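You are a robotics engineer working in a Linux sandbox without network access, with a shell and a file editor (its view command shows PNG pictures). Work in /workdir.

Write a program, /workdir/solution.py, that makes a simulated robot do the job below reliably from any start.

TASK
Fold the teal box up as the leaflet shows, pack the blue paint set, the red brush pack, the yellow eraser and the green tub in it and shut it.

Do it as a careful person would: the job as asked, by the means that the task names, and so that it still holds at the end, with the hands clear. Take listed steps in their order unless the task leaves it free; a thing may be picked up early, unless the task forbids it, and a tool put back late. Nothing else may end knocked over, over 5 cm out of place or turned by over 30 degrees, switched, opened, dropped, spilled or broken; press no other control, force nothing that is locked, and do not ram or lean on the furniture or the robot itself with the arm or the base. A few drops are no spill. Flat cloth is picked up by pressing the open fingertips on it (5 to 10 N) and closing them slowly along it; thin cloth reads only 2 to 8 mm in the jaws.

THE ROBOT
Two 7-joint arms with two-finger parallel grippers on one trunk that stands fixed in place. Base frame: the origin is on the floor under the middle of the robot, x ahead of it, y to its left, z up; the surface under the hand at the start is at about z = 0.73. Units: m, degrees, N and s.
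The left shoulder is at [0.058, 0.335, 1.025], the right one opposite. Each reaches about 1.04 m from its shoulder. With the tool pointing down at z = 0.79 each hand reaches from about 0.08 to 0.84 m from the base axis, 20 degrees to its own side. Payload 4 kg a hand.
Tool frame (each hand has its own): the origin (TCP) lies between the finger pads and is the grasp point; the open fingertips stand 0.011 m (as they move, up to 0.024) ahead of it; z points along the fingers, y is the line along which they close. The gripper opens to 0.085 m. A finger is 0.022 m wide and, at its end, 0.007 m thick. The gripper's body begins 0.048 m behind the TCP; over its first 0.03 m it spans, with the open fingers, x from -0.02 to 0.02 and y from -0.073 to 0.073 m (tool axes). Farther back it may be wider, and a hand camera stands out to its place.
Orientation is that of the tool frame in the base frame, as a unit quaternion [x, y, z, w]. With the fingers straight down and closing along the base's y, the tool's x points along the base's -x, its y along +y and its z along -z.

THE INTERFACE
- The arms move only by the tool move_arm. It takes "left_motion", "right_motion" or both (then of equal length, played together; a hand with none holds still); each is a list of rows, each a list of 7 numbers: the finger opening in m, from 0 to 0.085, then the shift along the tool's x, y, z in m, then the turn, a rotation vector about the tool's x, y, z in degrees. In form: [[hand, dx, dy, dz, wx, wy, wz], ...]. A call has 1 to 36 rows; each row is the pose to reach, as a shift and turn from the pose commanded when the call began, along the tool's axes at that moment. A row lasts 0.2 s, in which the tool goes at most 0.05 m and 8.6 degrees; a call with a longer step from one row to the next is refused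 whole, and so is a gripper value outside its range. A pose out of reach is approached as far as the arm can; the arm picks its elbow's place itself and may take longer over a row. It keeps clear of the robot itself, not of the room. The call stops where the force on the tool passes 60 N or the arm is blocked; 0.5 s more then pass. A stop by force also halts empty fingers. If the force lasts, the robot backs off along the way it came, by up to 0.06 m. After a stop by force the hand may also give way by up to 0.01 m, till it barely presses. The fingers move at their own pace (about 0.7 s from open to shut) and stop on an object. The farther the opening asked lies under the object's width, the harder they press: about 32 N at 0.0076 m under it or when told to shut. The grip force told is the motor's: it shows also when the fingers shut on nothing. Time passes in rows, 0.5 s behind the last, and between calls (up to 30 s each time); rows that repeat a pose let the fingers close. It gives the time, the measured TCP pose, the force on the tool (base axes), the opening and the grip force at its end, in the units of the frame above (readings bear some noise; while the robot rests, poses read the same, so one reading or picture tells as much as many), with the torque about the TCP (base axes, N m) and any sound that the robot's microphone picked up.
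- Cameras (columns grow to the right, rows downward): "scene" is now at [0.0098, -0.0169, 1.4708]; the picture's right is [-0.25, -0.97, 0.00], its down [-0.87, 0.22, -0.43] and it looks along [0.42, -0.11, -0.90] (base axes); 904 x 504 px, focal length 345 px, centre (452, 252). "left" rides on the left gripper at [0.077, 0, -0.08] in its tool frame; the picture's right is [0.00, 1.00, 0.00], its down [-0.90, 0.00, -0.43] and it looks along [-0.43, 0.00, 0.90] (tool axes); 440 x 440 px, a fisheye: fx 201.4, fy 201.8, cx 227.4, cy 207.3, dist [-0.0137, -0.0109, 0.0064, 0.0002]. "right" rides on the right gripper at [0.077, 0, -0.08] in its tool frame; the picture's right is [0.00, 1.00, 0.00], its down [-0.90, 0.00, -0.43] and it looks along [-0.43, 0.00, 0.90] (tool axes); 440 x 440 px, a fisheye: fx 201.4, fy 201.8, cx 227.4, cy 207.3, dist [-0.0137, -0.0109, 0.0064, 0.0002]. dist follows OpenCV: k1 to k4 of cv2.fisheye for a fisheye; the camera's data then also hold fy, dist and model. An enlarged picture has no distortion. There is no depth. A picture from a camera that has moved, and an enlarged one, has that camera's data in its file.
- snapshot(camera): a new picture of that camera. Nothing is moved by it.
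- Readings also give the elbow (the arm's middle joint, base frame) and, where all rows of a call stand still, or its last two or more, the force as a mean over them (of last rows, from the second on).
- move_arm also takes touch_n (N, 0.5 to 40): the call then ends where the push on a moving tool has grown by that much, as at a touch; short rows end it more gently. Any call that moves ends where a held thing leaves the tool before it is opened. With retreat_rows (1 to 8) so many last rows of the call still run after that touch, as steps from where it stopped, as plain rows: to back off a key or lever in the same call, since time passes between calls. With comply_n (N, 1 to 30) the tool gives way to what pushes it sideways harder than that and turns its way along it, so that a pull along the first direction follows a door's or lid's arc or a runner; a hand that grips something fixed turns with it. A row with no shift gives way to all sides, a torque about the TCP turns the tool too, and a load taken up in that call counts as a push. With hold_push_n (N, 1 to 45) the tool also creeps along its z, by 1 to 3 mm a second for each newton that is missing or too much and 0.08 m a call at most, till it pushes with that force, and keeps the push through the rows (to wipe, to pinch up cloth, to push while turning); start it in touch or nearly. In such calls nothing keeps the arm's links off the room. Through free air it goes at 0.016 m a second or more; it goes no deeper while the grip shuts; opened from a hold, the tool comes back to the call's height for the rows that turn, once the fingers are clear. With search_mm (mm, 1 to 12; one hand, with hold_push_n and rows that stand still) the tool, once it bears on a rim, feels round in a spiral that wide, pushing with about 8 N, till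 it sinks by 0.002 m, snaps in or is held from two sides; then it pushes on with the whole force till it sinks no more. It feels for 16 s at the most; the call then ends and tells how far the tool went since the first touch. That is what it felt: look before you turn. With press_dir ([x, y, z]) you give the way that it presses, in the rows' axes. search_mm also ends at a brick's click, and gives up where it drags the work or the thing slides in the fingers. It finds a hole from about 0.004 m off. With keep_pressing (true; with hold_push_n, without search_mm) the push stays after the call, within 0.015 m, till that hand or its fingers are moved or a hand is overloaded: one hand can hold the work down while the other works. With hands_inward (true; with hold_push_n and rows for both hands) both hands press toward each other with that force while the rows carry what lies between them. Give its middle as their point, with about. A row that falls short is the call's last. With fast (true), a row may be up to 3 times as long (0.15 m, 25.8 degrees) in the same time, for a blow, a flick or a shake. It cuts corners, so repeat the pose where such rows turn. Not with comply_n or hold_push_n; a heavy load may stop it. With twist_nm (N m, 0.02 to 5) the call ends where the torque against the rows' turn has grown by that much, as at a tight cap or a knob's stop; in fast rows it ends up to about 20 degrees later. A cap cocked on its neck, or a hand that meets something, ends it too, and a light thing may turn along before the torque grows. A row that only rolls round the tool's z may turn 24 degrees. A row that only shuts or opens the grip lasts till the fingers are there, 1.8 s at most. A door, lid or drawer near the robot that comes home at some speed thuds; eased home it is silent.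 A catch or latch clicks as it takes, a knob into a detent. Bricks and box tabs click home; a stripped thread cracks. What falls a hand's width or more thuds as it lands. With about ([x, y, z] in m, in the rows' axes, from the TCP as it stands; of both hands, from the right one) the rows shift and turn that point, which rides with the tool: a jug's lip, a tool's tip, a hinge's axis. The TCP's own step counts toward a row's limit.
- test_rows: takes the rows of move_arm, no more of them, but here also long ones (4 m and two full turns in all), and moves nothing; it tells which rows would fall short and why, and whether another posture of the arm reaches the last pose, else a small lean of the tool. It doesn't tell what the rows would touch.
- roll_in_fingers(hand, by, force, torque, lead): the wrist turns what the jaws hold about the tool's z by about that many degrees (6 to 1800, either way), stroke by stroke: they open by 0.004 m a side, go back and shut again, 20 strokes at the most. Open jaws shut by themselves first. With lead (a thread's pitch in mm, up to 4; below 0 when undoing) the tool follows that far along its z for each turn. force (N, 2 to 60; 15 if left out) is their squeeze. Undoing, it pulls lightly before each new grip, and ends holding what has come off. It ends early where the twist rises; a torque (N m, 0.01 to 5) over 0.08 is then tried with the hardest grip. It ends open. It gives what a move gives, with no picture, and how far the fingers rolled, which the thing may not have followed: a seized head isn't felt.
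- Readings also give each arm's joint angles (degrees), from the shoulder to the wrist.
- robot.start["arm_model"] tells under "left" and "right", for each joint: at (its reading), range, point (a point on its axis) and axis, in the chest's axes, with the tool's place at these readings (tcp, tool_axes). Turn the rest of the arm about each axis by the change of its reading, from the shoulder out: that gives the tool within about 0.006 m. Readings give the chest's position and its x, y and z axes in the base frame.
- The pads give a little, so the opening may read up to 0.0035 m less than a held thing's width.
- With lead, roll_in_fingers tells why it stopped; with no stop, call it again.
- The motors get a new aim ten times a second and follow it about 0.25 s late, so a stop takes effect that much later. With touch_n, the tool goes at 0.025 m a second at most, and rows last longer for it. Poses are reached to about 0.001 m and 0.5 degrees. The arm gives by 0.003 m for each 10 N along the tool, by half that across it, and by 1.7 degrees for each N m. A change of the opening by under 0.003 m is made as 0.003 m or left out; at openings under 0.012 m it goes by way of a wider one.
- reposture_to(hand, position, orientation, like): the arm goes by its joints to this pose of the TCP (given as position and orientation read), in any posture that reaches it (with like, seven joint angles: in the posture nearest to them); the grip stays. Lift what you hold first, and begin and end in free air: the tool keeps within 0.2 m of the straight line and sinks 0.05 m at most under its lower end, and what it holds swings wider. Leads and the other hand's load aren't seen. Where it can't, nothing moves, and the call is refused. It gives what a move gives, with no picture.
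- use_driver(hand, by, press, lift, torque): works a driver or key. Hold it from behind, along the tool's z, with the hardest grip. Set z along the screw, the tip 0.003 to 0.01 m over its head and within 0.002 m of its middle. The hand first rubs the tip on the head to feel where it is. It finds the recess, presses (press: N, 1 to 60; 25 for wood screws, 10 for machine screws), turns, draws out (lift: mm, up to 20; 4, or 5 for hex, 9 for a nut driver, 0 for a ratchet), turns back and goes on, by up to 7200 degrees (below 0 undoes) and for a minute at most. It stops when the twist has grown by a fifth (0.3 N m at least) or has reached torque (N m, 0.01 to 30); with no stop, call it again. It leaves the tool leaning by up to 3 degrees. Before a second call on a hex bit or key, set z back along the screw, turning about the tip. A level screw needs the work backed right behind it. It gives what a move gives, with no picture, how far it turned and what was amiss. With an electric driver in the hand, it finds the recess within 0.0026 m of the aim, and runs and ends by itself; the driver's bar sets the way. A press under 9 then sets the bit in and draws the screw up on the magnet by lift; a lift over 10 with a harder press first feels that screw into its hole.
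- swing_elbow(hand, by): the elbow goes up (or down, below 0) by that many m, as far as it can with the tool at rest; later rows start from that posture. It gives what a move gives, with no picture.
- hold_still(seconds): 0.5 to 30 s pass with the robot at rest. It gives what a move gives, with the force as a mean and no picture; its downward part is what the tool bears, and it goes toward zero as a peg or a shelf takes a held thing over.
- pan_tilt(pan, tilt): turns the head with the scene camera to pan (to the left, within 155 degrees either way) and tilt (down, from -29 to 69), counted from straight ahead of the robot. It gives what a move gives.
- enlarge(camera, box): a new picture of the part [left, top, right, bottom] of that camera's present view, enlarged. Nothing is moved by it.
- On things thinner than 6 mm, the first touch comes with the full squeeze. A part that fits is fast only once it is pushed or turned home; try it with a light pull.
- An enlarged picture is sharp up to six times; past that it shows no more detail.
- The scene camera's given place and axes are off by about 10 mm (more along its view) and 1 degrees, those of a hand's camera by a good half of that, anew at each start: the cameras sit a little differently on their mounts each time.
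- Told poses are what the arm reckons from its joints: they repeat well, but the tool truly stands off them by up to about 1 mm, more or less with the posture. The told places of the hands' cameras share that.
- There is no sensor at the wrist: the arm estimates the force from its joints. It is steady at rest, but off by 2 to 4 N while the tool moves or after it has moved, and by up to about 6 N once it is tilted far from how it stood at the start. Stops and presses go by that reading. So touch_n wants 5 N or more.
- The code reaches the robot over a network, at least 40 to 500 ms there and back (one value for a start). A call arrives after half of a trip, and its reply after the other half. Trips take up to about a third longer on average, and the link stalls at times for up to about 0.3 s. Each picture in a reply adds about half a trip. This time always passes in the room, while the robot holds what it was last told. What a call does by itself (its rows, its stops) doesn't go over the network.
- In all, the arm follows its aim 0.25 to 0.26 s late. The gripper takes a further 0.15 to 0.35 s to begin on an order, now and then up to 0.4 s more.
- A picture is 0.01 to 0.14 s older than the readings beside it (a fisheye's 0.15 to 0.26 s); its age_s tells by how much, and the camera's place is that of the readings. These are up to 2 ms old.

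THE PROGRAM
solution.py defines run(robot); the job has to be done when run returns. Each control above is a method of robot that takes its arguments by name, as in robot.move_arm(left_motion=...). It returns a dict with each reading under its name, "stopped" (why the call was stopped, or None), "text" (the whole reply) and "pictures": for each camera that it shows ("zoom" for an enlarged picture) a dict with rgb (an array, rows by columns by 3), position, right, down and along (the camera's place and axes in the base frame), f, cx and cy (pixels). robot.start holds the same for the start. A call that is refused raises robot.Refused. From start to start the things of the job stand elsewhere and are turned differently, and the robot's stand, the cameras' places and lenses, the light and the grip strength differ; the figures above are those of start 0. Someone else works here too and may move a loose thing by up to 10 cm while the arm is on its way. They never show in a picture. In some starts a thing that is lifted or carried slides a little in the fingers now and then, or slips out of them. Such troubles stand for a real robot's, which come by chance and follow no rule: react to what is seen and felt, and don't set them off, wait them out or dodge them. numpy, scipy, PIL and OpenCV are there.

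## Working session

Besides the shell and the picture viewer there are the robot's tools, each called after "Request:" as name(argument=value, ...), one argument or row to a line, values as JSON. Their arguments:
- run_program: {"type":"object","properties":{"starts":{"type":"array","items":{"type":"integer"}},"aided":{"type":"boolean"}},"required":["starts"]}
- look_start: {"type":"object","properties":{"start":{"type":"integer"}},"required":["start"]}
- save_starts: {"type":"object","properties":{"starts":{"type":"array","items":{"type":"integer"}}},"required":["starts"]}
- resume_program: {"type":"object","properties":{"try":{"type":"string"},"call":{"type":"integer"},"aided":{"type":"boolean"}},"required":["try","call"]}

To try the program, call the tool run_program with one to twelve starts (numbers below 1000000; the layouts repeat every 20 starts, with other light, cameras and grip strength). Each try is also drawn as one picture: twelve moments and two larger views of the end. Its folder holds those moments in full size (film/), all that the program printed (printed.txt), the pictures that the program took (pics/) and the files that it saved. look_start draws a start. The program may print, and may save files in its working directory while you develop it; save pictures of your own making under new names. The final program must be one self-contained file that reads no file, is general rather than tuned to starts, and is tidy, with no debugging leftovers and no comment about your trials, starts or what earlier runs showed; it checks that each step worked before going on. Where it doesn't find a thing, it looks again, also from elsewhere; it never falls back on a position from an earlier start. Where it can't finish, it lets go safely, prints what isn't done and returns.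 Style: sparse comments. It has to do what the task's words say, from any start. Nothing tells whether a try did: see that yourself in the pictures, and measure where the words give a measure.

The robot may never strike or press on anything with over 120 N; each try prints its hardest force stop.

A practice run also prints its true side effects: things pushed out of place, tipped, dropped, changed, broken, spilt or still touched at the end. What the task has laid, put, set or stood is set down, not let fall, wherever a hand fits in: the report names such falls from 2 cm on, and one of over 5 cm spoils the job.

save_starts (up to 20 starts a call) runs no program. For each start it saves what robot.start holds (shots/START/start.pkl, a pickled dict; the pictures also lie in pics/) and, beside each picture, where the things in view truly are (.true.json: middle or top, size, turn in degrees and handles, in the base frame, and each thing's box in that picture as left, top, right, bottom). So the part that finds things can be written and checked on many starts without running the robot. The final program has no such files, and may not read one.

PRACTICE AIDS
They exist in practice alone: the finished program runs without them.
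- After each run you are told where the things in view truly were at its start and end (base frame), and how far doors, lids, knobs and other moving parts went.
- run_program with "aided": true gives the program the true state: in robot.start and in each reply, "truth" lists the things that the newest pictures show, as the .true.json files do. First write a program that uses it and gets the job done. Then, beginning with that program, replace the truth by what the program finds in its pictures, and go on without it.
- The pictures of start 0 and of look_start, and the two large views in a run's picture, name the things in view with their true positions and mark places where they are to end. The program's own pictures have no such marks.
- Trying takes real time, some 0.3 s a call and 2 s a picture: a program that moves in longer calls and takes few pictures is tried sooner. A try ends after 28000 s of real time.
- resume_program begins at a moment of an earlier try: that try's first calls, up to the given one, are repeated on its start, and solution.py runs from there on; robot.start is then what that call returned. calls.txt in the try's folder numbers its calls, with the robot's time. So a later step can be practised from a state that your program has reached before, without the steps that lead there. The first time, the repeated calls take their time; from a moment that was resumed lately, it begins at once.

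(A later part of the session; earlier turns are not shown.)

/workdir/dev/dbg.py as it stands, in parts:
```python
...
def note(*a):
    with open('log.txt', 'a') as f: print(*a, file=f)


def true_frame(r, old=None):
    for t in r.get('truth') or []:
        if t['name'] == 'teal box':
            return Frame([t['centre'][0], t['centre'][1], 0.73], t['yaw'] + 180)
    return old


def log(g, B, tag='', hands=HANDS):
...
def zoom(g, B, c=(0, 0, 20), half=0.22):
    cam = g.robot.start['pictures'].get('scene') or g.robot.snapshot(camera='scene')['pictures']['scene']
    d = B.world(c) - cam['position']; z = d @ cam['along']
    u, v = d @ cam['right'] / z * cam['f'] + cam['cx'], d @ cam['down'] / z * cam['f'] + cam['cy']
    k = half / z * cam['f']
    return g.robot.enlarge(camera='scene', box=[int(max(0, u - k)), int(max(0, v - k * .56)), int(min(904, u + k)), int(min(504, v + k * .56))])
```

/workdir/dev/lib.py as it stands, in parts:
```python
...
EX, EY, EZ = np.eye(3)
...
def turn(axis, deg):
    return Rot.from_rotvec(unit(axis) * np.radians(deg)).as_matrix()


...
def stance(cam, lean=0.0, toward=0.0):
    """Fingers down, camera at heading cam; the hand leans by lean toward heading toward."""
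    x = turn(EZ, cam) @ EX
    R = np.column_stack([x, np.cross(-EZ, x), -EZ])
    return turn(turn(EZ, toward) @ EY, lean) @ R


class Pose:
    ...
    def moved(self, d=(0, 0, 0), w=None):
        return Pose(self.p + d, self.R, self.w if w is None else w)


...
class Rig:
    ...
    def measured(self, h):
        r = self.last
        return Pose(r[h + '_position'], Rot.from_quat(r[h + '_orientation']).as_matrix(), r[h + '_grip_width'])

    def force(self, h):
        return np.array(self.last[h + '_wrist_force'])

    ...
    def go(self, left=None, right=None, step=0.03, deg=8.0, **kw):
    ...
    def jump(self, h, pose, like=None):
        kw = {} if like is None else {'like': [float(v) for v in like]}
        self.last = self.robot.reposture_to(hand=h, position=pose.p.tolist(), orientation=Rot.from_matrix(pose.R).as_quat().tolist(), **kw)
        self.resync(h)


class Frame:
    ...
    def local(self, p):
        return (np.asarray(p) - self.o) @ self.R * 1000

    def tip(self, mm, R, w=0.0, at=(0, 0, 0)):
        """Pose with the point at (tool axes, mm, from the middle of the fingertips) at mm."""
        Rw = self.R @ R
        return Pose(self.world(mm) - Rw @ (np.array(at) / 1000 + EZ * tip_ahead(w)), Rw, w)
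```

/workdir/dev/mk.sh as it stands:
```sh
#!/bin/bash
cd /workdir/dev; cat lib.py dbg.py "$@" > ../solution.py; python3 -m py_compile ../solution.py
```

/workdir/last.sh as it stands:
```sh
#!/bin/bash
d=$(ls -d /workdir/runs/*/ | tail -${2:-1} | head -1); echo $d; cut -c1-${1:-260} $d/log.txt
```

View /workdir/tmp/a.png

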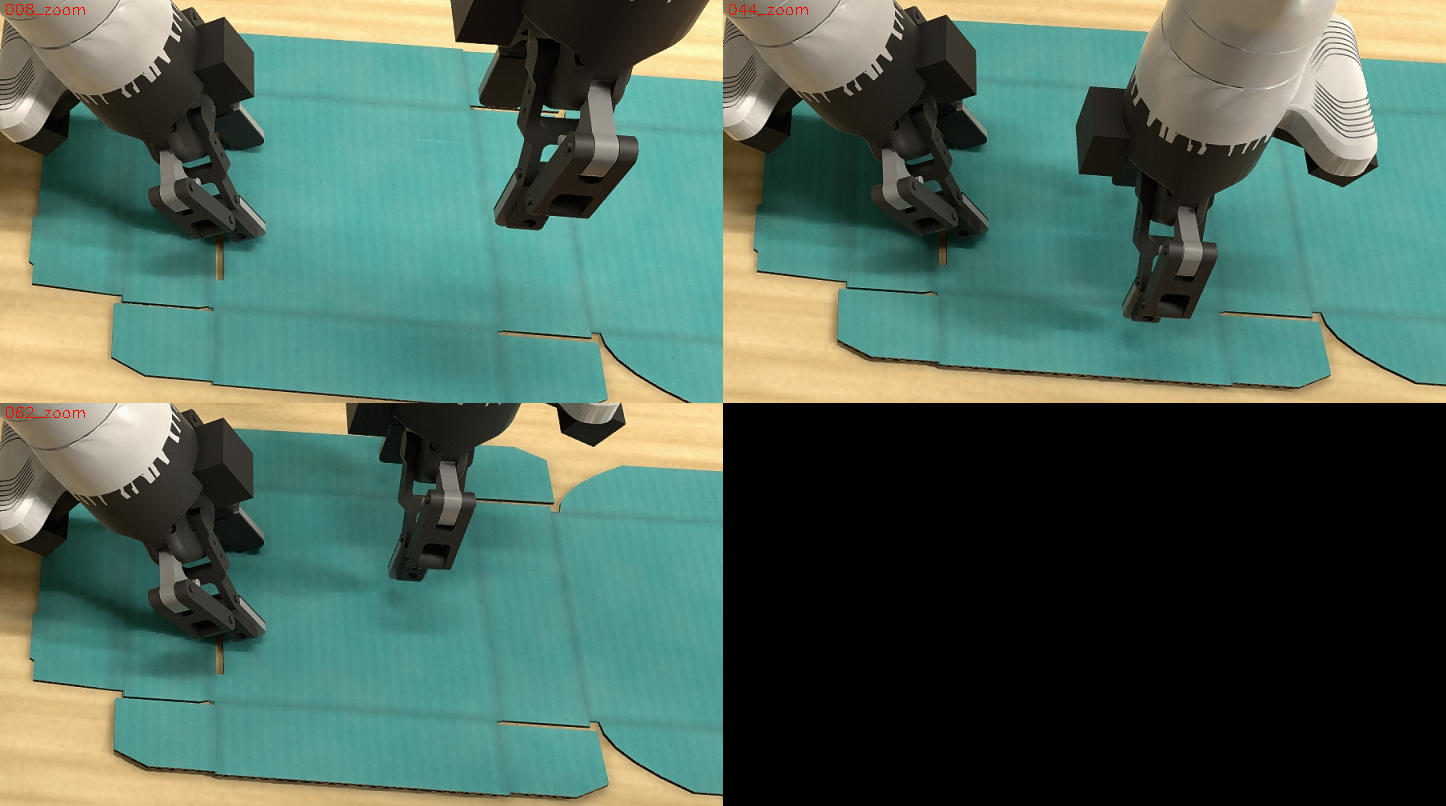

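```bash
cd /workdir; sed -n '/^def zoom/,$p' runs/013_start19/solution.py | tail -n +7; cut -c1-200 runs/013_start19/log.txt | head -14; echo; sed -n '/^def zoom/,$p' runs/014_start19/solution.py | tail -n +7; grep -v '^off' runs/014_start19/log.txt | cut -c1-170 | head -40
```

```text
def facing(R, d):
    return np.sign(R[:, 1] @ d)


def peel(g, B, h, hinge, out, L, cam, top, a0=0.0):
    """One pinch stroke: inner finger on the crease, outer pad on the flap's edge, hand rocks inward."""
    hinge, out = np.array(hinge, float), np.array(out, float)
    R0 = stance(cam); axis = np.cross(out, EZ); sg = facing(R0, -out)
    def P(d, z, lean, w):
        return B.tip(hinge - out * d + EZ * z, turn(axis, lean) @ R0, w / 1000, [0, sg * w / 2, 0])
    span = L * np.cos(np.radians(a0 + 2)) + 5
    w0, w1 = span + 7, span - 5
    g.go(**{h: [P(5, 70, -2, w0), P(5, 9, -2, w0)]} if a0 == 0 else {h: P(5, 9, -2, w0)})
    g.go(**{h: P(5, -5.4, -2, w0)}, step=0.004); log(g, B, 'press', (h,))
    g.go(**{h: [P(4, -5.4, -2, w1)] * 4}); log(g, B, 'close', (h,))
    ok = g.go(**{h: P(4, -5.4, top, w1)}, deg=3); log(g, B, 'rock', (h,))
    g.go(**{h: [P(5, 6, top, w0 + 8)] * 3}); log(g, B, 'off', (h,))
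    return P


def run(robot):
    g = Rig(robot); B = true_frame(robot.start); R_ = ('right',)
    RL = stance(90, 35, 90)
    H = lambda y, z: B.tip([0, y, z], RL, 0.06)
    g.go(left=g.cmd['left'].moved(w=0.06), right=g.cmd['right'].moved((0, -0.1, 0), w=0.062))
    g.jump('left', H(150, 200), [0, 40, 0, 90, 0, 60, -100])
    g.jump('right', B.tip([-100, -30, 200], stance(-90), .062), [0, 40, 0, 90, 0, 60, -100])
    g.go(left=[H(60, 60), H(60, 14)])
    g.go(left=H(60, 0), step=0.004); log(g, B, 'pressL')
    zoom(g, B)
    for s in (-1, 1):
        out = s * EX; hinge = np.array([s * 81.5, -30, 0])
        peel(g, B, 'right', hinge, out, 51.2, -90, 18)
        peel(g, B, 'right', hinge, out, 51.2, -90, 32, 4)
        zoom(g, B)
        R0 = stance(-90); sg = facing(R0, out); w = 0.085
        def Q(d, z): return B.tip(hinge + out * d + EZ * z, R0, w, [0, sg * w * 500, 0])
        g.go(right=[Q(58, 20), Q(56, 12)]); log(g, B, 'ready', R_)
        path = [Q(49 * np.cos(np.radians(a)), 50 * np.sin(np.radians(a)) - 8) for a in (24, 35, 45, 55, 65)]
        g.go(right=path, step=0.005); log(g, B, 'arc', R_)
        g.go(right=Q(45, 36), step=0.01); log(g, B, 'back', R_)
        for a in ((90, 105, 115, 125) if s < 0 else (110,)):
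            d = 35 / np.tan(np.radians(a)) + 1.3
            g.go(right=Q(d, 36), step=0.006); log(g, B, 'a%d' % a, R_)
            g.go(right=Q(d + 25, 36), step=0.01); log(g, B, 'back', R_)
            g.last = robot.hold_still(seconds=5); log(g, B, 'wait', R_)
        zoom(g, B)
        g.go(right=Q(d + 25, 80))
    g.last = robot.hold_still(seconds=30); log(g, B, 'wait', R_)
pressL     t23 | L [1.8,60.4,8.6] e[1.7,0.3,8.3] F[-2.1,1.6,13.4] w61.6 | R [-100.3,-30.0,200.2] e[-0.2,0.1,0.1] F[0.3,-0.0,0.2] w62.5 | box [0, -1, 1] y0 t0 
press      t27 | R [-107.7,-29.9,1.0] e[0.4,0.1,7.0] F[-1.1,-1.6,16.0] w64.9 | box [0, -1, 1] y0 t0 
close      t29 | R [-104.5,-30.3,0.9] e[-1.4,-0.3,6.3] F[-4.9,-0.1,13.7] w55.7 | box [0, -1, 1] y0 t0 
rock       t31 | R [-102.6,-30.0,10.7] e[-1.3,0.1,7.7] F[-6.0,1.0,16.0] w54.8 | box [0, -1, 1] y0 t0 Sn22
off        t32 | R [-110.1,-30.8,17.4] e[0.2,-0.8,0.2] F[1.8,-1.0,-1.0] w71.9 | box [1, -1, 1] y0 t0 Sn4.5
press      t34 | R [-107.3,-30.1,0.9] e[0.7,-0.0,6.8] F[-3.4,-0.8,14.8] w65.1 | box [1, -1, 1] y0 t0 Sn4.5
close      t36 | R [-103.6,-30.0,1.0] e[-0.8,0.0,6.4] F[-5.4,-0.1,12.5] w55.2 | box [1, -1, 1] y0 t0 Sn4.5
rock       t39 | R [-101.5,-30.0,13.2] e[-2.7,0.1,4.5] F[-6.9,-1.8,10.1] w54.3 | box [2, 0, 1] y0 t0 Sn36
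off        t40 | R [-106.9,-30.1,25.2] e[-0.5,-0.1,0.3] F[1.5,2.0,-0.7] w71.3 | box [2, 0, 1] y0 t0 Sn12
ready      t42 | R [-94.9,-30.3,12.1] e[0.2,-0.3,0.0] F[-1.4,-0.7,1.0] w85.1 | box [2, 0, 1] y0 t0 Sn12
arc        t44 | R [-59.3,-30.7,37.3] e[0.5,-0.7,-0.1] F[-1.2,0.7,-0.2] w85.1 | box [2, 0, 1] y0 t0 Sn12
back       t46 | R [-84.0,-30.7,36.3] e[0.1,-0.6,0.2] F[0.1,0.1,-0.6] w85.1 | box [2, 0, 1] y0 t0 Sn12
a90        t48 | R [-40.4,-30.3,36.7] e[-0.0,-0.3,0.6] F[-1.0,-0.7,-1.2] w85.1 | box [2, 0, 1] y0 t0 Sn12
back       t49 | R [-65.8,-30.7,36.7] e[-0.4,-0.7,0.6] F[0.9,1.0,0.3] w85.1 | box [2, 0, 1] y0 t0 Sn12



def facing(R, d):
    return np.sign(R[:, 1] @ d)


def ang(g, name):
    return [t['now'] for t in g.last['truth'] if t['name'] == 'teal box ' + name][0]


def trial(g, B, h, s, d=5, depth=8, l0=-2, over=5, top=11, cam=-90, k0=0):
    out = s * EX; hinge = np.array([s * 81.5, 0, 0]); L = 51.2
    name = 'left side' if s > 0 else 'right side'
    R0 = stance(cam); axis = np.cross(out, EZ); sg = facing(R0, -out)
    def P(d, z, lean, w):
        return B.tip(hinge - out * d + EZ * z, turn(axis, lean) @ R0, w / 1000, [0, sg * w / 2, 0])
    span = L + d
    w0, w1 = span + 5, span - over
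    g.go(**{h: [P(d, 14, l0, w0), P(d, 9, l0, w0)]})
    a0 = ang(g, name)
    g.go(**{h: P(d, 2.6 - depth, l0, w0)}, step=0.004); f0 = g.force(h)[2]
    dd = d - (w0 - span) / 2
    g.go(**{h: [P(dd, 2.6 - depth, l0, w1)] * 4}); wc = g.measured(h).w * 1000 - w1; f1 = g.force(h)[2]
    ok = g.go(**{h: P(dd, 2.6 - depth, top, w1)}, deg=4); a1 = ang(g, name); w2 = g.measured(h).w * 1000 - w1
    res = g.last['stopped']; a2 = -1
    if ok:
        ok = g.go(**{h: [P(dd, 2.6 - depth, top - 0.3 * (i % 2), w1) for i in range(20)]}); res = g.last['stopped']; a2 = ang(g, name)
    note('s%d d%d depth%d l0 %.0f over%d: a0 %.1f F %.0f %.0f give %.1f %.1f a %.1f -> %.1f' % (s, d, depth, l0, over, a0, f0, f1, wc, w2, a1, a2), (res or '')[:20])
    g.go(**{h: [P(d, 8, top, w0 + 8)] * 2})


def run(robot):
    g = Rig(robot); B = true_frame(robot.start); R_ = ('right',)
    g.go(right=g.cmd['right'].moved((0, -0.1, 0), w=0.062))
    g.jump('right', B.tip([100, 0, 100], stance(-90), .062), [0, 40, 0, 90, 0, 60, -100])
    zoom(g, B)
    for kw in (dict(), dict(depth=14), dict(depth=14, over=9), dict(depth=20, over=9), dict(depth=14, l0=-1), dict(depth=14, l0=-4), dict(depth=14, d=1), dict(depth=14, d=10), dict(depth=14, over=3), dict(depth=8, over=9)):
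        trial(g, true_frame(g.last), 'right', 1, **kw)
s1 d5 depth8 l0 -2 over5: a0 -0.0 F 10 10 give 2.7 -0.8 a 0.2 -> -1.0 stopped in row 4 (ri
s1 d5 depth14 l0 -2 over5: a0 0.2 F 20 21 give 3.6 0.5 a 1.1 -> -1.0 stopped in row 4 (ri
s1 d5 depth14 l0 -2 over9: a0 1.1 F 21 16 give 4.5 4.1 a 14.7 -> 14.7 
s1 d5 depth20 l0 -2 over9: a0 0.0 F 27 28 give 7.6 6.7 a 14.0 -> 14.0 
s1 d5 depth14 l0 -1 over5: a0 0.8 F 20 21 give 4.5 2.0 a 0.1 -> -1.0 stopped in row 3 (ri
s1 d5 depth14 l0 -4 over5: a0 0.1 F 21 20 give 3.1 2.5 a -0.0 -> -0.0 
s1 d1 depth14 l0 -2 over5: a0 0.1 F 20 20 give 4.1 1.2 a 0.1 -> -1.0 stopped in row 4 (ri
s1 d10 depth14 l0 -2 over5: a0 0.1 F 20 18 give 3.9 1.4 a 0.1 -> -1.0 stopped in row 4 (ri
s1 d5 depth14 l0 -2 over3: a0 0.1 F 21 20 give 2.9 2.5 a 0.1 -> -1.0 stopped in row 4 (ri
s1 d5 depth8 l0 -2 over9: a0 0.1 F 13 8 give 3.2 2.7 a 13.6 -> 13.5 
```

```bash
cd /workdir; cat > dev/e2.py <<'E'


def facing(R, d):
    return np.sign(R[:, 1] @ d)


def ang(g, name):
    return [t['now'] for t in g.last['truth'] if t['name'] == 'teal box ' + name][0]


def trial(g, B, h, s, d=10, depth=9, l0=-2, over=12, tops=(8,), cam=-90, more=0.0, Y=-30):
    out = s * EX; hinge = np.array([s * 81.5, Y, 0]); L = 51.2
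    name = 'left side' if s > 0 else 'right side'
    R0 = stance(cam); axis = np.cross(out, EZ); sg = facing(R0, -out)
    def P(d, z, lean, w):
        return B.tip(hinge - out * d + EZ * z, turn(axis, lean) @ R0, w / 1000, [0, sg * w / 2, 0])
    span = L + d
    w0, w1 = span + 5, span - over
    g.go(**{h: [P(d, 30, l0, w0), P(d, 9, l0, w0)]})
    a0 = ang(g, name)
    g.go(**{h: P(d, 2.6 - depth, l0, w0)}, step=0.004); f0 = g.force(h)[2]
    dd = d - over / 2
    g.go(**{h: [P(dd, 2.6 - depth, l0, w1)] * 4}); wc = g.measured(h).w * 1000 - w1; f1 = g.force(h)[2]
    s_ = 's%d d%d depth%d l0 %.0f over%d: a0 %.1f F %.0f %.0f give %.1f G%.0f |' % (s, d, depth, l0, over, a0, f0, f1, wc, g.last[h + '_grasp_force'])
    for top in tops:
        w = w1 - more * top
        ok = g.go(**{h: P(dd, 2.6 - depth, top, w)}, deg=4)
        s_ += ' %d: a%.1f g%.1f G%.0f F%.0f' % (top, ang(g, name), g.measured(h).w * 1000 - w, g.last[h + '_grasp_force'], g.force(h)[2])
        if not ok: s_ += ' LOST'; break
    g.go(**{h: [P(d, 8, top, w0 + 8)] * 2})
    note(s_, 'rest %.1f' % ang(g, name), np.round(B.local(true_frame(g.last).o))[:2])
    g.go(**{h: P(d, 40, top, w0 + 8)})


def run(robot):
    g = Rig(robot); B = true_frame(robot.start); R_ = ('right',)
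    RL = stance(90, 35, 90)
    H = lambda y, z: B.tip([0, y, z], RL, 0.06)
    g.go(left=g.cmd['left'].moved(w=0.06), right=g.cmd['right'].moved((0, -0.1, 0), w=0.062))
    g.jump('left', H(200, 200), [0, 40, 0, 90, 0, 60, -100])
    g.jump('right', B.tip([-100, -30, 200], stance(-90), .062), [0, 40, 0, 90, 0, 60, -100])
    zoom(g, B)
    for kw in (dict(), dict(over=16, d=14), dict(depth=5), dict(depth=14), dict(l0=0), dict(l0=-4), dict(over=20, d=24, tops=(6,)),):
        for s in (-1, 1):
            trial(g, true_frame(g.last), 'right', s, **kw)
    trial(g, true_frame(g.last), 'right', -1, tops=(10, 15, 20, 25, 30, 35))
    trial(g, true_frame(g.last), 'right', 1, tops=(10, 15, 20, 25, 30, 35), d=20, over=14, more=0.2)
    B = true_frame(g.last)
    g.go(left=[H(60, 60), H(60, 14)])
    g.go(left=H(60, -2), step=0.004); log(g, B, 'pressL')
    for s in (1, -1):
        B = true_frame(g.last)
        out = s * EX; hinge = np.array([s * 81.5, -30, 0])
        a0 = ang(g, 'left side' if s > 0 else 'right side')
        R0 = stance(-90); sg = facing(R0, out); w = 0.085
        def Q(d, z, lean=0): return B.tip(hinge + out * d + EZ * z, turn(np.cross(out, EZ), lean) @ R0, w, [0, sg * w * 500, 0])
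        g.go(right=[Q(58, 70), Q(58, 20), Q(56, 1, -3)]); log(g, B, 'ready', R_)
        path = [Q(44 * np.cos(np.radians(a)), 1 + 48 * (np.sin(np.radians(a)) - np.sin(np.radians(a0))), -3) for a in np.linspace(a0, 65, 7)]
        g.go(right=path[:2], step=0.004); log(g, B, 'arc', R_)
        g.go(right=path[2:], step=0.005); log(g, B, 'arc', R_)
        g.go(right=Q(50, 25), step=0.01); log(g, B, 'back', R_)
        for a in ((90, 105, 120, 135) if s < 0 else (125,)):
            d = 29 / np.tan(np.radians(a)) + 1.3
            g.go(right=Q(d, 30), step=0.006); log(g, B, 'a%d' % a, R_)
            g.go(right=Q(d + 35, 30), step=0.01); log(g, B, 'back', R_)
        zoom(g, B)
        g.go(right=Q(d + 35, 80))
    g.last = robot.hold_still(seconds=30); log(g, B, 'wait', R_)
E
dev/mk.sh e2.py
```

```text
(no output)
```

Request:
run_program(
  starts=[19],
  aided=true,
)

```text
start 19: the program ran to its end; ended at 245 s after 130 calls; force stops 0; side effects: starter box is still touched; picture: runs/016_start19/film.png
truly, at the start (base frame, m): teal box middle [0.52, -0.163, 0.731], turned -179.0 degrees; blue paint set middle [0.593, 0.257, 0.752], turned -56.0 degrees; teal box inside top [0.52, -0.165, 0.733], turned -179.0 degrees; red brush pack middle [0.665, 0.307, 0.751], turned -56.0 degrees; yellow eraser middle [0.489, 0.236, 0.751], turned -56.0 degrees; green tub middle [0.537, 0.167, 0.76], turned -56.0 degrees; teal box right side middle [0.412, -0.165, 0.731], turned to -0.0 degrees (shut 90.0, open 0.0); teal box right front ear middle [0.411, -0.053, 0.731], turned to -0.0 degrees (shut 90.0, open 0.0); starter goods board middle [0.583, 0.25, 0.736], turned -56.0 degrees; teal box front wall middle [0.518, -0.051, 0.731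], turned to -0.0 degrees (shut 90.0, open 0.0); teal box wall top middle [0.517, -0.022, 0.731], turned to -0.0 degrees (shut 90.0, open 0.0); teal box inner wall middle [0.516, 0.006, 0.731], turned to -0.0 degrees (shut 90.0, open 0.0); teal box right back ear middle [0.415, -0.277, 0.731], turned to 0.0 degrees (shut 90.0, open 0.0); teal box back wall middle [0.522, -0.276, 0.731], turned to -0.0 degrees (shut 90.0, open 0.0); teal box left side middle [0.627, -0.161, 0.731], turned to -0.0 degrees (shut 90.0, open 0.0); teal box left front ear middle [0.625, -0.049, 0.731], turned to -0.0 degrees (shut 90.0, open 0.0)
truly, at the end (base frame, m): teal box middle [0.56, -0.163, 0.731], turned -179.0 degrees; blue paint set middle [0.593, 0.257, 0.752], turned -56.0 degrees; teal box inside top [0.56, -0.164, 0.733], turned -179.0 degrees; red brush pack middle [0.665, 0.307, 0.751], turned -56.0 degrees; yellow eraser middle [0.489, 0.236, 0.751], turned -56.0 degrees; green tub middle [0.537, 0.167, 0.76], turned -56.0 degrees; teal box front wall middle [0.558, -0.05, 0.732], turned to 1.0 degrees (shut 90.0, open 0.0); teal box wall top middle [0.557, -0.021, 0.732], turned to -0.0 degrees (shut 90.0, open 0.0); teal box right side middle [0.455, -0.165, 0.742], turned to 24.5 degrees (shut 90.0, open 0.0); teal box inner wall middle [0.556, 0.007, 0.733], turned to -0.0 degrees (shut 90.0, open 0.0); teal box left front ear middle [0.654, -0.048, 0.752], turned to -1.1 degrees (shut 90.0, open 0.0); teal box right front ear middle [0.453, -0.052, 0.742], turned to 0.0 degrees (shut 90.0, open 0.0); teal box left side middle [0.656, -0.161, 0.753], turned to 55.5 degrees (shut 90.0, open 0.0); teal box right back ear middle [0.457, -0.276, 0.742], turned to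 0.1 degrees (shut 90.0, open 0.0); teal box back wall middle [0.562, -0.275, 0.731], turned to -0.0 degrees (shut 90.0, open 0.0); teal box left back ear middle [0.658, -0.272, 0.753], turned to 0.0 degrees (shut 90.0, open 0.0)
truly, parts that move: teal box right side turns from 90 (shut) to 0 (open) degrees: -0 at the start, -0 to 55.8 on the way, 24.5 at the end; teal box right front ear turns from 90 (shut) to 0 (open) degrees: -0 at the start, -0 to 0.1 on the way, 0 at the end; teal box front wall turns from 90 (shut) to 0 (open) degrees: -0 at the start, -0 to 1 on the way, 1 at the end; teal box wall top turns from 90 (shut) to 0 (open) degrees: -0 at the start, -0 to -0 on the way, -0 at the end; teal box inner wall turns from 90 (shut) to 0 (open) degrees: -0 at the start, -0 to -0 on the way, -0 at the end; teal box right back ear turns from 90 (shut) to 0 (open) degrees: 0 at the start, 0 to 0.1 on the way, 0.1 at the end; teal box back wall turns from 90 (shut) to 0 (open) degrees: -0 at the start, -0 to 0.1 on the way, -0 at the end; teal box left side turns from 90 (shut) to 0 (open) degrees: -0 at the start, -0 to 113.4 on the way, 55.5 at the end
```

```bash
cd /workdir; ./last.sh 260
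```

```text
/workdir/runs/016_start19/
s-1 d10 depth9 l0 -2 over12: a0 -0.0 F 18 20 give 4.5 G16 | 8: a9.5 g4.0 G12 F19 rest -0.0 [ 4. -1.]
s1 d10 depth9 l0 -2 over12: a0 0.0 F 13 10 give 3.6 G9 | 8: a10.9 g3.2 G9 F11 rest 0.0 [0. 0.]
s-1 d14 depth9 l0 -2 over16: a0 0.0 F 18 18 give 4.7 G18 | 8: a9.3 g4.5 G12 F17 rest -0.0 [7. 1.]
s1 d14 depth9 l0 -2 over16: a0 0.0 F 13 9 give 3.6 G10 | 8: a11.3 g3.2 G10 F10 rest 0.0 [-2.  0.]
s-1 d10 depth5 l0 -2 over12: a0 0.0 F 11 9 give 3.6 G11 | 8: a9.4 g2.1 G5 F8 rest 0.0 [ 4. -0.]
s1 d10 depth5 l0 -2 over12: a0 0.0 F 8 4 give 2.5 G5 | 8: a0.1 g-0.4 G0 F0 LOST rest 0.1 [-1.  0.]
s-1 d10 depth14 l0 -2 over12: a0 0.0 F 27 27 give 8.9 G20 | 8: a9.7 g7.6 G22 F27 rest 0.0 [ 3. -0.]
s1 d10 depth14 l0 -2 over12: a0 0.1 F 21 17 give 4.0 G16 | 8: a10.9 g4.0 G13 F16 rest 0.0 [0. 0.]
s-1 d10 depth9 l0 0 over12: a0 0.0 F 15 16 give 5.6 G18 | 8: a10.0 g4.5 G14 F19 rest 0.0 [ 4. -0.]
s1 d10 depth9 l0 0 over12: a0 0.0 F 13 12 give 2.5 G6 | 8: a0.0 g0.1 G0 F0 LOST rest 0.0 [ 1. -0.]
s-1 d10 depth9 l0 -4 over12: a0 0.0 F 22 26 give 4.5 G13 | 8: a8.3 g5.1 G13 F17 rest 0.0 [3. 1.]
s1 d10 depth9 l0 -4 over12: a0 0.0 F 12 12 give 3.2 G9 | 8: a11.4 g2.5 G7 F9 rest 0.0 [ 1. -0.]
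s-1 d24 depth9 l0 -2 over20: a0 0.0 F 19 20 give 4.4 G15 | 6: a7.3 g4.9 G12 F17 rest 0.0 [ 9. -0.]
s1 d24 depth9 l0 -2 over20: a0 0.0 F 12 10 give 4.0 G11 | 6: a9.7 g3.5 G11 F11 rest 0.0 [-4.  0.]
s-1 d10 depth9 l0 -2 over12: a0 0.1 F 21 21 give 4.7 G19 | 10: a11.4 g5.1 G14 F20 15: a16.7 g5.1 G14 F18 20: a22.0 g5.6 G14 F19 25: a5.2 g0.7 G0 F3 LOST rest 5.2 [ 2. -0.]
s1 d20 depth9 l0 -2 over14: a0 0.0 F 12 11 give 3.3 G10 | 10: a14.6 g2.9 G10 F9 15: a20.2 g3.4 G9 F11 20: a3.5 g2.5 G0 F-2 LOST rest 3.5 [ 4. -0.]
pressL     t177 | L [1.0,59.5,8.3] e[1.0,-0.7,9.9] F[-1.9,4.7,16.3] w62.0 | R [96.6,-30.1,54.0] e[-0.4,-0.2,-0.6] F[-1.5,0.2,-1.5] w84.7 | box [1, 0, 1] y0 t0 Sn5.2 Sf3.5
ready      t179 | R [94.5,-30.0,2.1] e[-0.5,0.0,-1.0] F[-0.7,0.1,-1.0] w84.7 | box [0, 0, 1] y0 t0 Sn5.2 Sf3.5
arc        t181 | R [85.0,-32.3,11.1] e[3.2,-2.3,-0.7] F[7.0,-1.1,-3.3] w85.1 | box [-2, 0, 2] y-1 t0 Sn5.2 Sf14
arc        t184 | R [60.4,-32.4,44.4] e[2.7,-2.4,0.5] F[4.4,-3.0,-2.1] w85.1 | box [-2, -1, 1] y-1 t0 Sn5.2 Sf62
back       t185 | R [88.2,-30.1,24.1] e[-0.7,-0.1,-0.8] F[-1.6,-0.4,0.2] w84.7 | box [-2, -1, 1] y-1 t0 Sn5.2 Sf28
a125       t188 | R [23.0,-29.1,34.6] e[2.8,0.9,4.1] F[2.3,-0.2,3.8] w86.0 | box [-3, -1, 1] y-1 t0 Sn5.2 Sf113 EFf-7.0
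back       t189 | R [54.2,-30.7,29.1] e[-0.7,-0.8,-0.8] F[-0.8,-0.3,-0.9] w84.7 | box [-3, -1, 1] y-1 t0 Sn5.2 Sf69 EFf-1.1
ready      t193 | R [-95.9,-30.0,2.7] e[-0.9,-0.0,-0.4] F[-1.1,0.7,-0.2] w84.7 | box [0, 0, 1] y0 t0 Sn5.2 Sf56 EFf-1.1
arc        t195 | R [-85.6,-31.5,8.8] e[-4.0,-1.5,-2.7] F[-5.5,-3.4,-2.5] w85.1 | box [3, 0, 1] y1 t0 Sn12 Sf56 EFf-1.1
arc        t198 | R [-61.3,-31.8,40.8] e[-3.6,-1.8,-1.6] F[-5.7,-3.1,-2.1] w85.1 | box [7, 1, 1] y1 t0 Sn56 Sf56 EFf-1.1 F1.0
back       t199 | R [-89.3,-29.9,25.0] e[-0.3,0.1,0.1] F[-0.3,0.6,-0.6] w84.7 | box [7, 1, 1] y1 t0 Sn24 Sf56 EFf-1.1 F1.0
a90        t201 | R [-40.0,-29.9,29.3] e[0.3,0.1,-0.6] F[-2.3,-0.6,-0.7] w84.7 | box [7, 1, 1] y1 t0 Sn24 Sf56 EFf-1.1 F1.0
back       t203 | R [-75.4,-30.0,29.5] e[-0.1,-0.0,-0.4] F[0.8,-1.8,-0.7] w84.7 | box [7, 1, 1] y1 t0 Sn24 Sf56 EFf-1.1 F1.0
a105       t205 | R [-33.1,-30.1,28.9] e[-0.5,-0.1,-1.0] F[-2.1,1.0,-0.2] w84.7 | box [7, 1, 1] y1 t0 Sn24 Sf56 EFf-1.1 F1.0
back       t206 | R [-67.8,-29.8,29.2] e[-0.3,0.2,-0.7] F[1.0,-1.0,-1.0] w84.7 | box [7, 1, 1] y1 t0 Sn24 Sf56 EFf-1.1 F1.0
a120       t208 | R [-24.1,-29.9,29.5] e[-0.4,0.1,-0.4] F[-1.7,-0.0,-1.9] w84.7 | box [7, 1, 1] y1 t0 Sn24 Sf56 EFf-1.1 F1.0
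back       t210 | R [-58.9,-30.0,29.4] e[-0.3,-0.0,-0.5] F[-0.1,-0.4,-2.6] w84.7 | box [7, 1, 1] y1 t0 Sn24 Sf56 EFf-1.1 F1.0
a135       t212 | R [-10.9,-29.9,29.3] e[0.4,0.1,-0.6] F[-2.1,-0.1,-0.4] w84.7 | box [7, 1, 1] y1 t0 Sn24 Sf56 EFf-1.1 F1.0
back       t214 | R [-46.9,-30.2,29.3] e[-0.6,-0.2,-0.6] F[0.4,-0.3,-0.7] w84.7 | box [7, 1, 1] y1 t0 Sn24 Sf56 EFf-1.1 F1.0
wait       t245 | R [-46.9,-30.0,79.5] e[-0.5,-0.0,-0.4] F[1.4,-0.7,-2.1] w84.7 | box [7, 0, 1] y1 t0 Sn24 Sf56 EFf-1.1 F1.0
```

```bash
cd /workdir; cat > dev/e3.py <<'E'


def facing(R, d):
    return np.sign(R[:, 1] @ d)


def ang(g, name):
    return [t['now'] for t in g.last['truth'] if t['name'] == 'teal box ' + name][0]


def sind(a): return np.sin(np.radians(a))
def cosd(a): return np.cos(np.radians(a))


def peel(g, B, h, hinge, out, L, cam, top=16, d=11, depth=12, l0=-3, over=13):
    R0 = stance(cam); axis = np.cross(out, EZ); sg = facing(R0, -out)
    def P(d, z, lean, w):
        return B.tip(hinge - out * d + EZ * z, turn(axis, lean) @ R0, w / 1000, [0, sg * w / 2, 0])
    w0, w1 = L + d + 5, L + d - over
    g.go(**{h: [P(d, 70, l0, w0), P(d, 10, l0, w0)]})
    g.go(**{h: P(d, 2.6 - depth, l0, w0)}, step=0.005)
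    dd = d - over / 2
    g.go(**{h: [P(dd, 2.6 - depth, l0, w1)] * 3})
    ok = g.go(**{h: P(dd, 2.6 - depth, top, w1)}, deg=4); log(g, B, 'rock', (h,))
    g.go(**{h: [P(d, 8, top, w0 + 8)] * 2})
    return ok


def arc(g, B, h, hinge, out, L, cam, a0, bite=7, z0=1):
    R0 = stance(cam); sg = facing(R0, out); w = 0.085
    def Q(d, z, lean=-3): return B.tip(hinge + out * d + EZ * z, turn(np.cross(out, EZ), lean) @ R0, w, [0, sg * w * 500, 0])
    g.go(**{h: [Q(L + 7, 25), Q(L + 5, z0)]})
    path = [Q((L - bite) * cosd(a), z0 + (L - 3) * (sind(a) - sind(a0))) for a in np.linspace(a0, 65, 7)]
    g.go(**{h: path[:1]}, step=0.004); log(g, B, 'bite', (h,))
    g.go(**{h: path[1:2]}, step=0.004); log(g, B, 'arc', (h,))
    g.go(**{h: path[2:] + [Q(0, 36)]}, step=0.006); log(g, B, 'arc', (h,))
    return Q


def run(robot):
    g = Rig(robot); B = true_frame(robot.start); R_ = ('right',)
    RL = stance(90, 35, 90)
    H = lambda y, z, w=0.06, x=0: B.tip([x, y, z], RL, w)
    g.go(left=g.cmd['left'].moved(w=0.06), right=g.cmd['right'].moved((0, -0.1, 0), w=0.062))
    g.jump('left', H(150, 200), [0, 40, 0, 90, 0, 60, -100])
    g.jump('right', B.tip([-100, -30, 200], stance(-90), .062), [0, 40, 0, 90, 0, 60, -100])
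    zoom(g, B)
    for s in (-1, 1):
        name = 'left side' if s > 0 else 'right side'
        B = true_frame(g.last)
        g.go(left=[H(60, 40, .04, -s * 15), H(60, 14, .04, -s * 15)])
        g.go(left=H(60, -5, .04, -s * 15), step=0.004); log(g, B, 'pressL')
        out = s * EX; hinge = np.array([s * 81.5, -30, 0])
        g.go(right=B.tip([s * 100, -30, 80], stance(-90), .085))
        Q = arc(g, B, 'right', hinge, out, 51.2, -90, 0, 9, -1.5)
        if ang(g, name) < 30:
            peel(g, true_frame(g.last), 'right', hinge, out, 51.2, -90)
            B = true_frame(g.last)
            Q = arc(g, B, 'right', hinge, out, 51.2, -90, 3)
        for a, wait in (((130, 0), (130, 20), (150, 0), (165, 0), (176, 0)) if s < 0 else ((176, 0), (176, 10))):
            g.go(right=[Q(40 * cosd(b), 2.6 + 40 * sind(b), 0) for b in np.linspace(90, a, 6)], step=0.01); log(g, B, 'a%d' % a, R_)
            if wait: g.last = robot.hold_still(seconds=wait)
            g.go(right=[Q(40 * cosd(b), 2.6 + 40 * sind(b), 0) for b in np.linspace(a, 90, 6)] + [Q(35, 36, 0)], step=0.02); log(g, B, 'back', R_)
        zoom(g, B)
        g.go(right=Q(35, 90, 0))
        g.go(left=H(60, 40, .04, -s * 15))
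    g.last = robot.hold_still(seconds=30); log(g, B, 'wait', R_)
E
dev/mk.sh e3.py
```

```text
(no output)
```

Request:
run_program(
  starts=[19],
  aided=true,
)

```text
start 19: the program ran to its end; ended at 177 s after 59 calls; force stops 0; side effects: none; picture: runs/017_start19/film.png
truly, at the start (base frame, m): teal box middle [0.52, -0.163, 0.731], turned -179.0 degrees; blue paint set middle [0.593, 0.257, 0.752], turned -56.0 degrees; teal box inside top [0.52, -0.165, 0.733], turned -179.0 degrees; red brush pack middle [0.665, 0.307, 0.751], turned -56.0 degrees; yellow eraser middle [0.489, 0.236, 0.751], turned -56.0 degrees; green tub middle [0.537, 0.167, 0.76], turned -56.0 degrees; teal box right side middle [0.412, -0.165, 0.731], turned to -0.0 degrees (shut 90.0, open 0.0); teal box right front ear middle [0.411, -0.053, 0.731], turned to -0.0 degrees (shut 90.0, open 0.0); starter goods board middle [0.583, 0.25, 0.736], turned -56.0 degrees; teal box front wall middle [0.518, -0.051, 0.731], turned to -0.0 degrees (shut 90.0, open 0.0); teal box wall top middle [0.517, -0.022, 0.731], turned to -0.0 degrees (shut 90.0, open 0.0); teal box inner wall middle [0.516, 0.006, 0.731], turned to -0.0 degrees (shut 90.0, open 0.0); teal box right back ear middle [0.415, -0.277, 0.731], turned to 0.0 degrees (shut 90.0, open 0.0); teal box back wall middle [0.522, -0.276, 0.731], turned to -0.0 degrees (shut 90.0, open 0.0); teal box left side middle [0.627, -0.161, 0.731], turned to -0.0 degrees (shut 90.0, open 0.0); teal box left front ear middle [0.625, -0.049, 0.731], turned to -0.0 degrees (shut 90.0, open 0.0)
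truly, at the end (base frame, m): teal box middle [0.524, -0.168, 0.732], turned -179.0 degrees; blue paint set middle [0.593, 0.257, 0.752], turned -56.0 degrees; teal box inside top [0.524, -0.169, 0.733], turned -179.0 degrees; red brush pack middle [0.665, 0.307, 0.751], turned -56.0 degrees; yellow eraser middle [0.489, 0.236, 0.751], turned -56.0 degrees; green tub middle [0.537, 0.167, 0.76], turned -56.0 degrees; teal box front wall middle [0.521, -0.055, 0.732], turned to 0.0 degrees (shut 90.0, open 0.0); teal box left side middle [0.603, -0.166, 0.757], turned to 94.8 degrees (shut 90.0, open 0.0); teal box wall top middle [0.521, -0.026, 0.732], turned to -0.0 degrees (shut 90.0, open 0.0); teal box right front ear middle [0.422, -0.062, 0.756], turned to -32.9 degrees (shut 90.0, open 0.0); teal box right side middle [0.44, -0.17, 0.757], turned to 85.1 degrees (shut 90.0, open 0.0); teal box left back ear middle [0.624, -0.27, 0.758], turned to -41.1 degrees (shut 90.0, open 0.0); teal box inner wall middle [0.52, 0.002, 0.732], turned to -0.0 degrees (shut 90.0, open 0.0); teal box left front ear middle [0.62, -0.06, 0.759], turned to -41.1 degrees (shut 90.0, open 0.0); teal box back wall middle [0.526, -0.28, 0.731], turned to -0.0 degrees (shut 90.0, open 0.0); teal box right back ear middle [0.427, -0.277, 0.756], turned to -32.9 degrees (shut 90.0, open 0.0)
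truly, parts that move: teal box right side turns from 90 (shut) to 0 (open) degrees: -0 at the start, -0 to 151.3 on the way, 85.1 at the end; teal box right front ear turns from 90 (shut) to 0 (open) degrees: -0 at the start, -40.6 to -0 on the way, -32.9 at the end; teal box front wall turns from 90 (shut) to 0 (open) degrees: -0 at the start, -0 to 0.1 on the way, 0 at the end; teal box wall top turns from 90 (shut) to 0 (open) degrees: -0 at the start, -0 to -0 on the way, -0 at the end; teal box inner wall turns from 90 (shut) to 0 (open) degrees: -0 at the start, -0 to -0 on the way, -0 at the end; teal box right back ear turns from 90 (shut) to 0 (open) degrees: 0 at the start, -40.5 to 0 on the way, -32.9 at the end; teal box back wall turns from 90 (shut) to 0 (open) degrees: -0 at the start, -0 to -0 on the way, -0 at the end; teal box left side turns from 90 (shut) to 0 (open) degrees: -0 at the start, -0 to 159.2 on the way, 94.8 at the end
```

```bash
cd /workdir; ./last.sh 260
```

```text
/workdir/runs/017_start19/
pressL     t24 | L [15.7,60.2,8.4] e[0.8,0.1,13.1] F[-3.2,6.4,21.0] w42.5 | R [-100.4,-29.9,200.1] e[-0.3,0.2,0.2] F[1.3,0.9,-1.2] w62.5 | box [0, -1, 1] y0 t0 
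bite       t28 | R [-88.0,-32.2,1.7] e[-6.5,-2.1,0.7] F[-9.1,-0.6,4.3] w85.6 | box [2, -1, 1] y1 t0 
arc        t29 | R [-84.8,-32.8,7.5] e[-4.2,-2.7,-2.3] F[-6.3,-3.8,-3.6] w85.1 | box [4, -1, 2] y1 t0 Sn6.7
arc        t32 | R [-39.4,-29.8,38.5] e[-0.3,0.2,0.2] F[-0.9,0.3,-1.8] w85.1 | box [4, -2, 1] y1 t0 
rock       t40 | R [-103.0,-29.8,8.8] e[-3.0,0.3,10.3] F[-9.3,-1.8,21.1] w56.1 | box [1, 0, 1] y0 t0 Sn18
bite       t45 | R [-88.0,-31.9,2.9] e[-4.7,-1.8,-0.4] F[-7.8,0.3,0.3] w85.1 | box [2, 0, 1] y1 t0 Sn3.5
arc        t46 | R [-86.6,-31.9,10.5] e[-4.4,-1.8,-1.4] F[-7.7,-1.6,-2.1] w85.1 | box [2, 0, 1] y1 t0 Sn12
arc        t49 | R [-41.0,-30.2,38.8] e[-1.8,-0.2,0.5] F[-4.3,1.1,1.3] w85.1 | box [2, 0, 1] y1 t0 Sn86
a130       t51 | R [-15.1,-29.6,34.7] e[-1.8,0.4,1.4] F[-4.7,0.2,3.0] w85.1 | box [3, 0, 1] y1 t0 Sn123
back       t53 | R [-73.8,-30.6,36.6] e[0.2,-0.5,0.7] F[0.9,0.2,-0.3] w84.7 | box [3, 0, 1] y1 t0 Sn61
a130       t55 | R [-13.5,-30.0,35.3] e[-0.2,-0.0,2.0] F[-2.6,-0.0,3.8] w85.1 | box [3, 0, 1] y1 t0 Sn124
back       t78 | R [-74.2,-30.3,36.7] e[-0.2,-0.3,0.8] F[0.5,0.5,-0.1] w84.7 | box [3, 0, 1] y1 t0 Sn74
a150       t80 | R [-5.1,-29.6,28.0] e[-0.6,0.5,5.1] F[-5.7,1.2,9.1] w85.6 | box [3, 0, 1] y1 t0 Sn138 EFn-6.3 EBn-6.3
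back       t83 | R [-73.8,-30.5,37.0] e[0.2,-0.4,1.1] F[0.6,0.1,-0.1] w84.7 | box [3, 0, 1] y1 t0 Sn77 EFn-0.7 EBn-0.7
a165       t86 | R [-2.5,-29.6,23.0] e[-1.9,0.5,9.8] F[-7.2,-1.0,19.3] w85.6 | box [3, 0, 1] y1 t0 Sn145 EFn-21 EBn-21
back       t88 | R [-74.4,-30.3,36.8] e[-0.4,-0.3,0.9] F[0.1,0.1,-0.3] w84.7 | box [3, 0, 1] y1 t0 Sn81 EFn-10 EBn-10
a176       t92 | R [-3.2,-29.8,18.0] e[-3.7,0.2,11.9] F[-11.9,-1.3,25.4] w86.5 | box [3, 0, 1] y1 t0 Sn151 EFn-41 EBn-40
back       t94 | R [-73.5,-30.4,37.0] e[0.5,-0.4,1.1] F[-0.2,0.3,-2.0] w84.7 | box [3, 0, 1] y1 t0 Sn85 EFn-33 EBn-33
pressL     t98 | L [-14.1,60.2,8.2] e[1.0,0.2,13.0] F[-4.4,6.7,22.1] w41.6 | R [-77.2,-29.0,90.6] e[-0.7,-0.4,0.7] F[-0.4,1.8,-1.3] w84.7 | box [0, 0, 1] y0 t0 Sn85 EFn-33 EBn-33
bite       t103 | R [86.7,-33.0,3.2] e[5.3,-3.0,2.2] F[10.8,-2.4,-1.2] w85.6 | box [-2, -1, 1] y-1 t0 Sn85 Sf2.2 EFn-33
arc        t104 | R [84.9,-33.7,11.4] e[4.3,-3.7,1.4] F[9.3,-1.5,-3.5] w85.6 | box [-2, -1, 1] y-1 t0 Sn85 Sf11 EFn-33
arc        t107 | R [38.5,-30.4,38.3] e[-0.6,-0.4,0.2] F[1.0,-0.3,-0.9] w84.7 | box [-2, -2, 1] y-1 t0 Sn85 Sf3.7 EFn-33 EBn-33
rock       t114 | R [104.1,-29.9,9.7] e[3.6,0.1,11.9] F[0.5,-0.1,12.4] w51.7 | box [0, 0, 1] y0 t0 Sn85 Sf24 EFn-33
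bite       t118 | R [87.5,-31.4,6.7] e[4.2,-1.4,3.2] F[8.3,-0.8,-0.7] w85.6 | box [0, 0, 1] y0 t0 Sn85 Sf9.7 EFn-33
arc        t120 | R [85.4,-32.0,14.0] e[3.3,-2.0,1.9] F[8.0,-0.6,-3.1] w85.6 | box [-1, -1, 1] y0 t0 Sn85 Sf18 EFn-33
arc        t123 | R [40.8,-30.1,41.0] e[1.6,-0.2,2.7] F[4.1,0.1,0.8] w85.1 | box [-1, -1, 1] y-1 t0 Sn85 Sf86 EFn-33 EBn-33
a176       t126 | R [8.2,-29.8,21.1] e[8.7,0.2,14.8] F[4.5,-1.0,21.2] w86.9 | box [-1, -1, 1] y-1 t0 Sn85 Sf145 EFn-33 EFf-20 EBn-33 EBf-20
back       t128 | R [73.6,-30.5,36.7] e[-0.3,-0.5,0.6] F[-0.6,1.3,0.4] w85.1 | box [-1, -1, 1] y-1 t0 Sn85 Sf74 EFn-33 EFf-9.7 EBn-33 EBf-9.7
a176       t131 | R [6.6,-30.2,19.4] e[7.1,-0.2,13.1] F[3.8,-1.8,18.8] w86.9 | box [-1, -1, 1] y-1 t0 Sn85 Sf148 EFn-33 EFf-30 EBn-33 EBf-30
back       t144 | R [73.1,-30.0,36.6] e[-0.9,0.0,0.5] F[-1.2,-0.7,-0.9] w85.1 | box [-1, -1, 1] y-1 t0 Sn85 Sf95 EFn-33 EFf-41 EBn-33 EBf-41
wait       t177 | R [73.2,-30.6,90.7] e[-0.8,-0.6,0.6] F[-1.5,0.7,-0.5] w85.1 | box [-1, -1, 2] y-1 t0 Sn85 Sf95 EFn-33 EFf-41 EBn-33 EBf-41
```

```bash
cd /workdir
python3 - <<'E'
import json,pickle,numpy as np,cv2,glob
tiles=[]
for s in range(20):
    st=pickle.load(open(f'shots/{s}/start.pkl','rb'))
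    T={t['name']:t for t in json.load(open(glob.glob(f'shots/{s}/pics/*scene*.true.json')[0]))}
    b=T['teal box']; g=T.get('starter goods board',{'centre':[0,0],'yaw':0})
    print(s,b['centre'][:2],(b['yaw']+360)%360-180,g['centre'][:2],g['yaw'],end=' | ' if s%2==0 else '\n')
    c=st['pictures']['scene']
    ys,xs=np.meshgrid(np.linspace(.6,-.75,360),np.linspace(.95,.1,227))
    P=np.dstack([xs,ys,np.full_like(xs,.73)])-c['position']
    z=P@c['along']
    im=cv2.remap(c['rgb'][...,::-1].copy(),(P@c['right']/z*c['f']+c['cx']).astype('f'),(P@c['down']/z*c['f']+c['cy']).astype('f'),cv2.INTER_LINEAR)
    for x in (.3,.5,.7):
        for y in (-.4,-.2,0,.2,.4): cv2.circle(im,(int((.6-y)/1.35*360),int((.95-x)/.85*227)),1,(0,0,255),-1)
    cv2.putText(im,str(s),(4,16),0,.6,(0,0,255),2); tiles.append(im)
cv2.imwrite('tmp/a.png',np.vstack([np.hstack(tiles[i:i+4]) for i in range(0,20,4)]))
E
```

```text
Traceback (most recent call last):
  File "<stdin>", line 5, in <module>
TypeError: string indices must be integers, not 'str'
```

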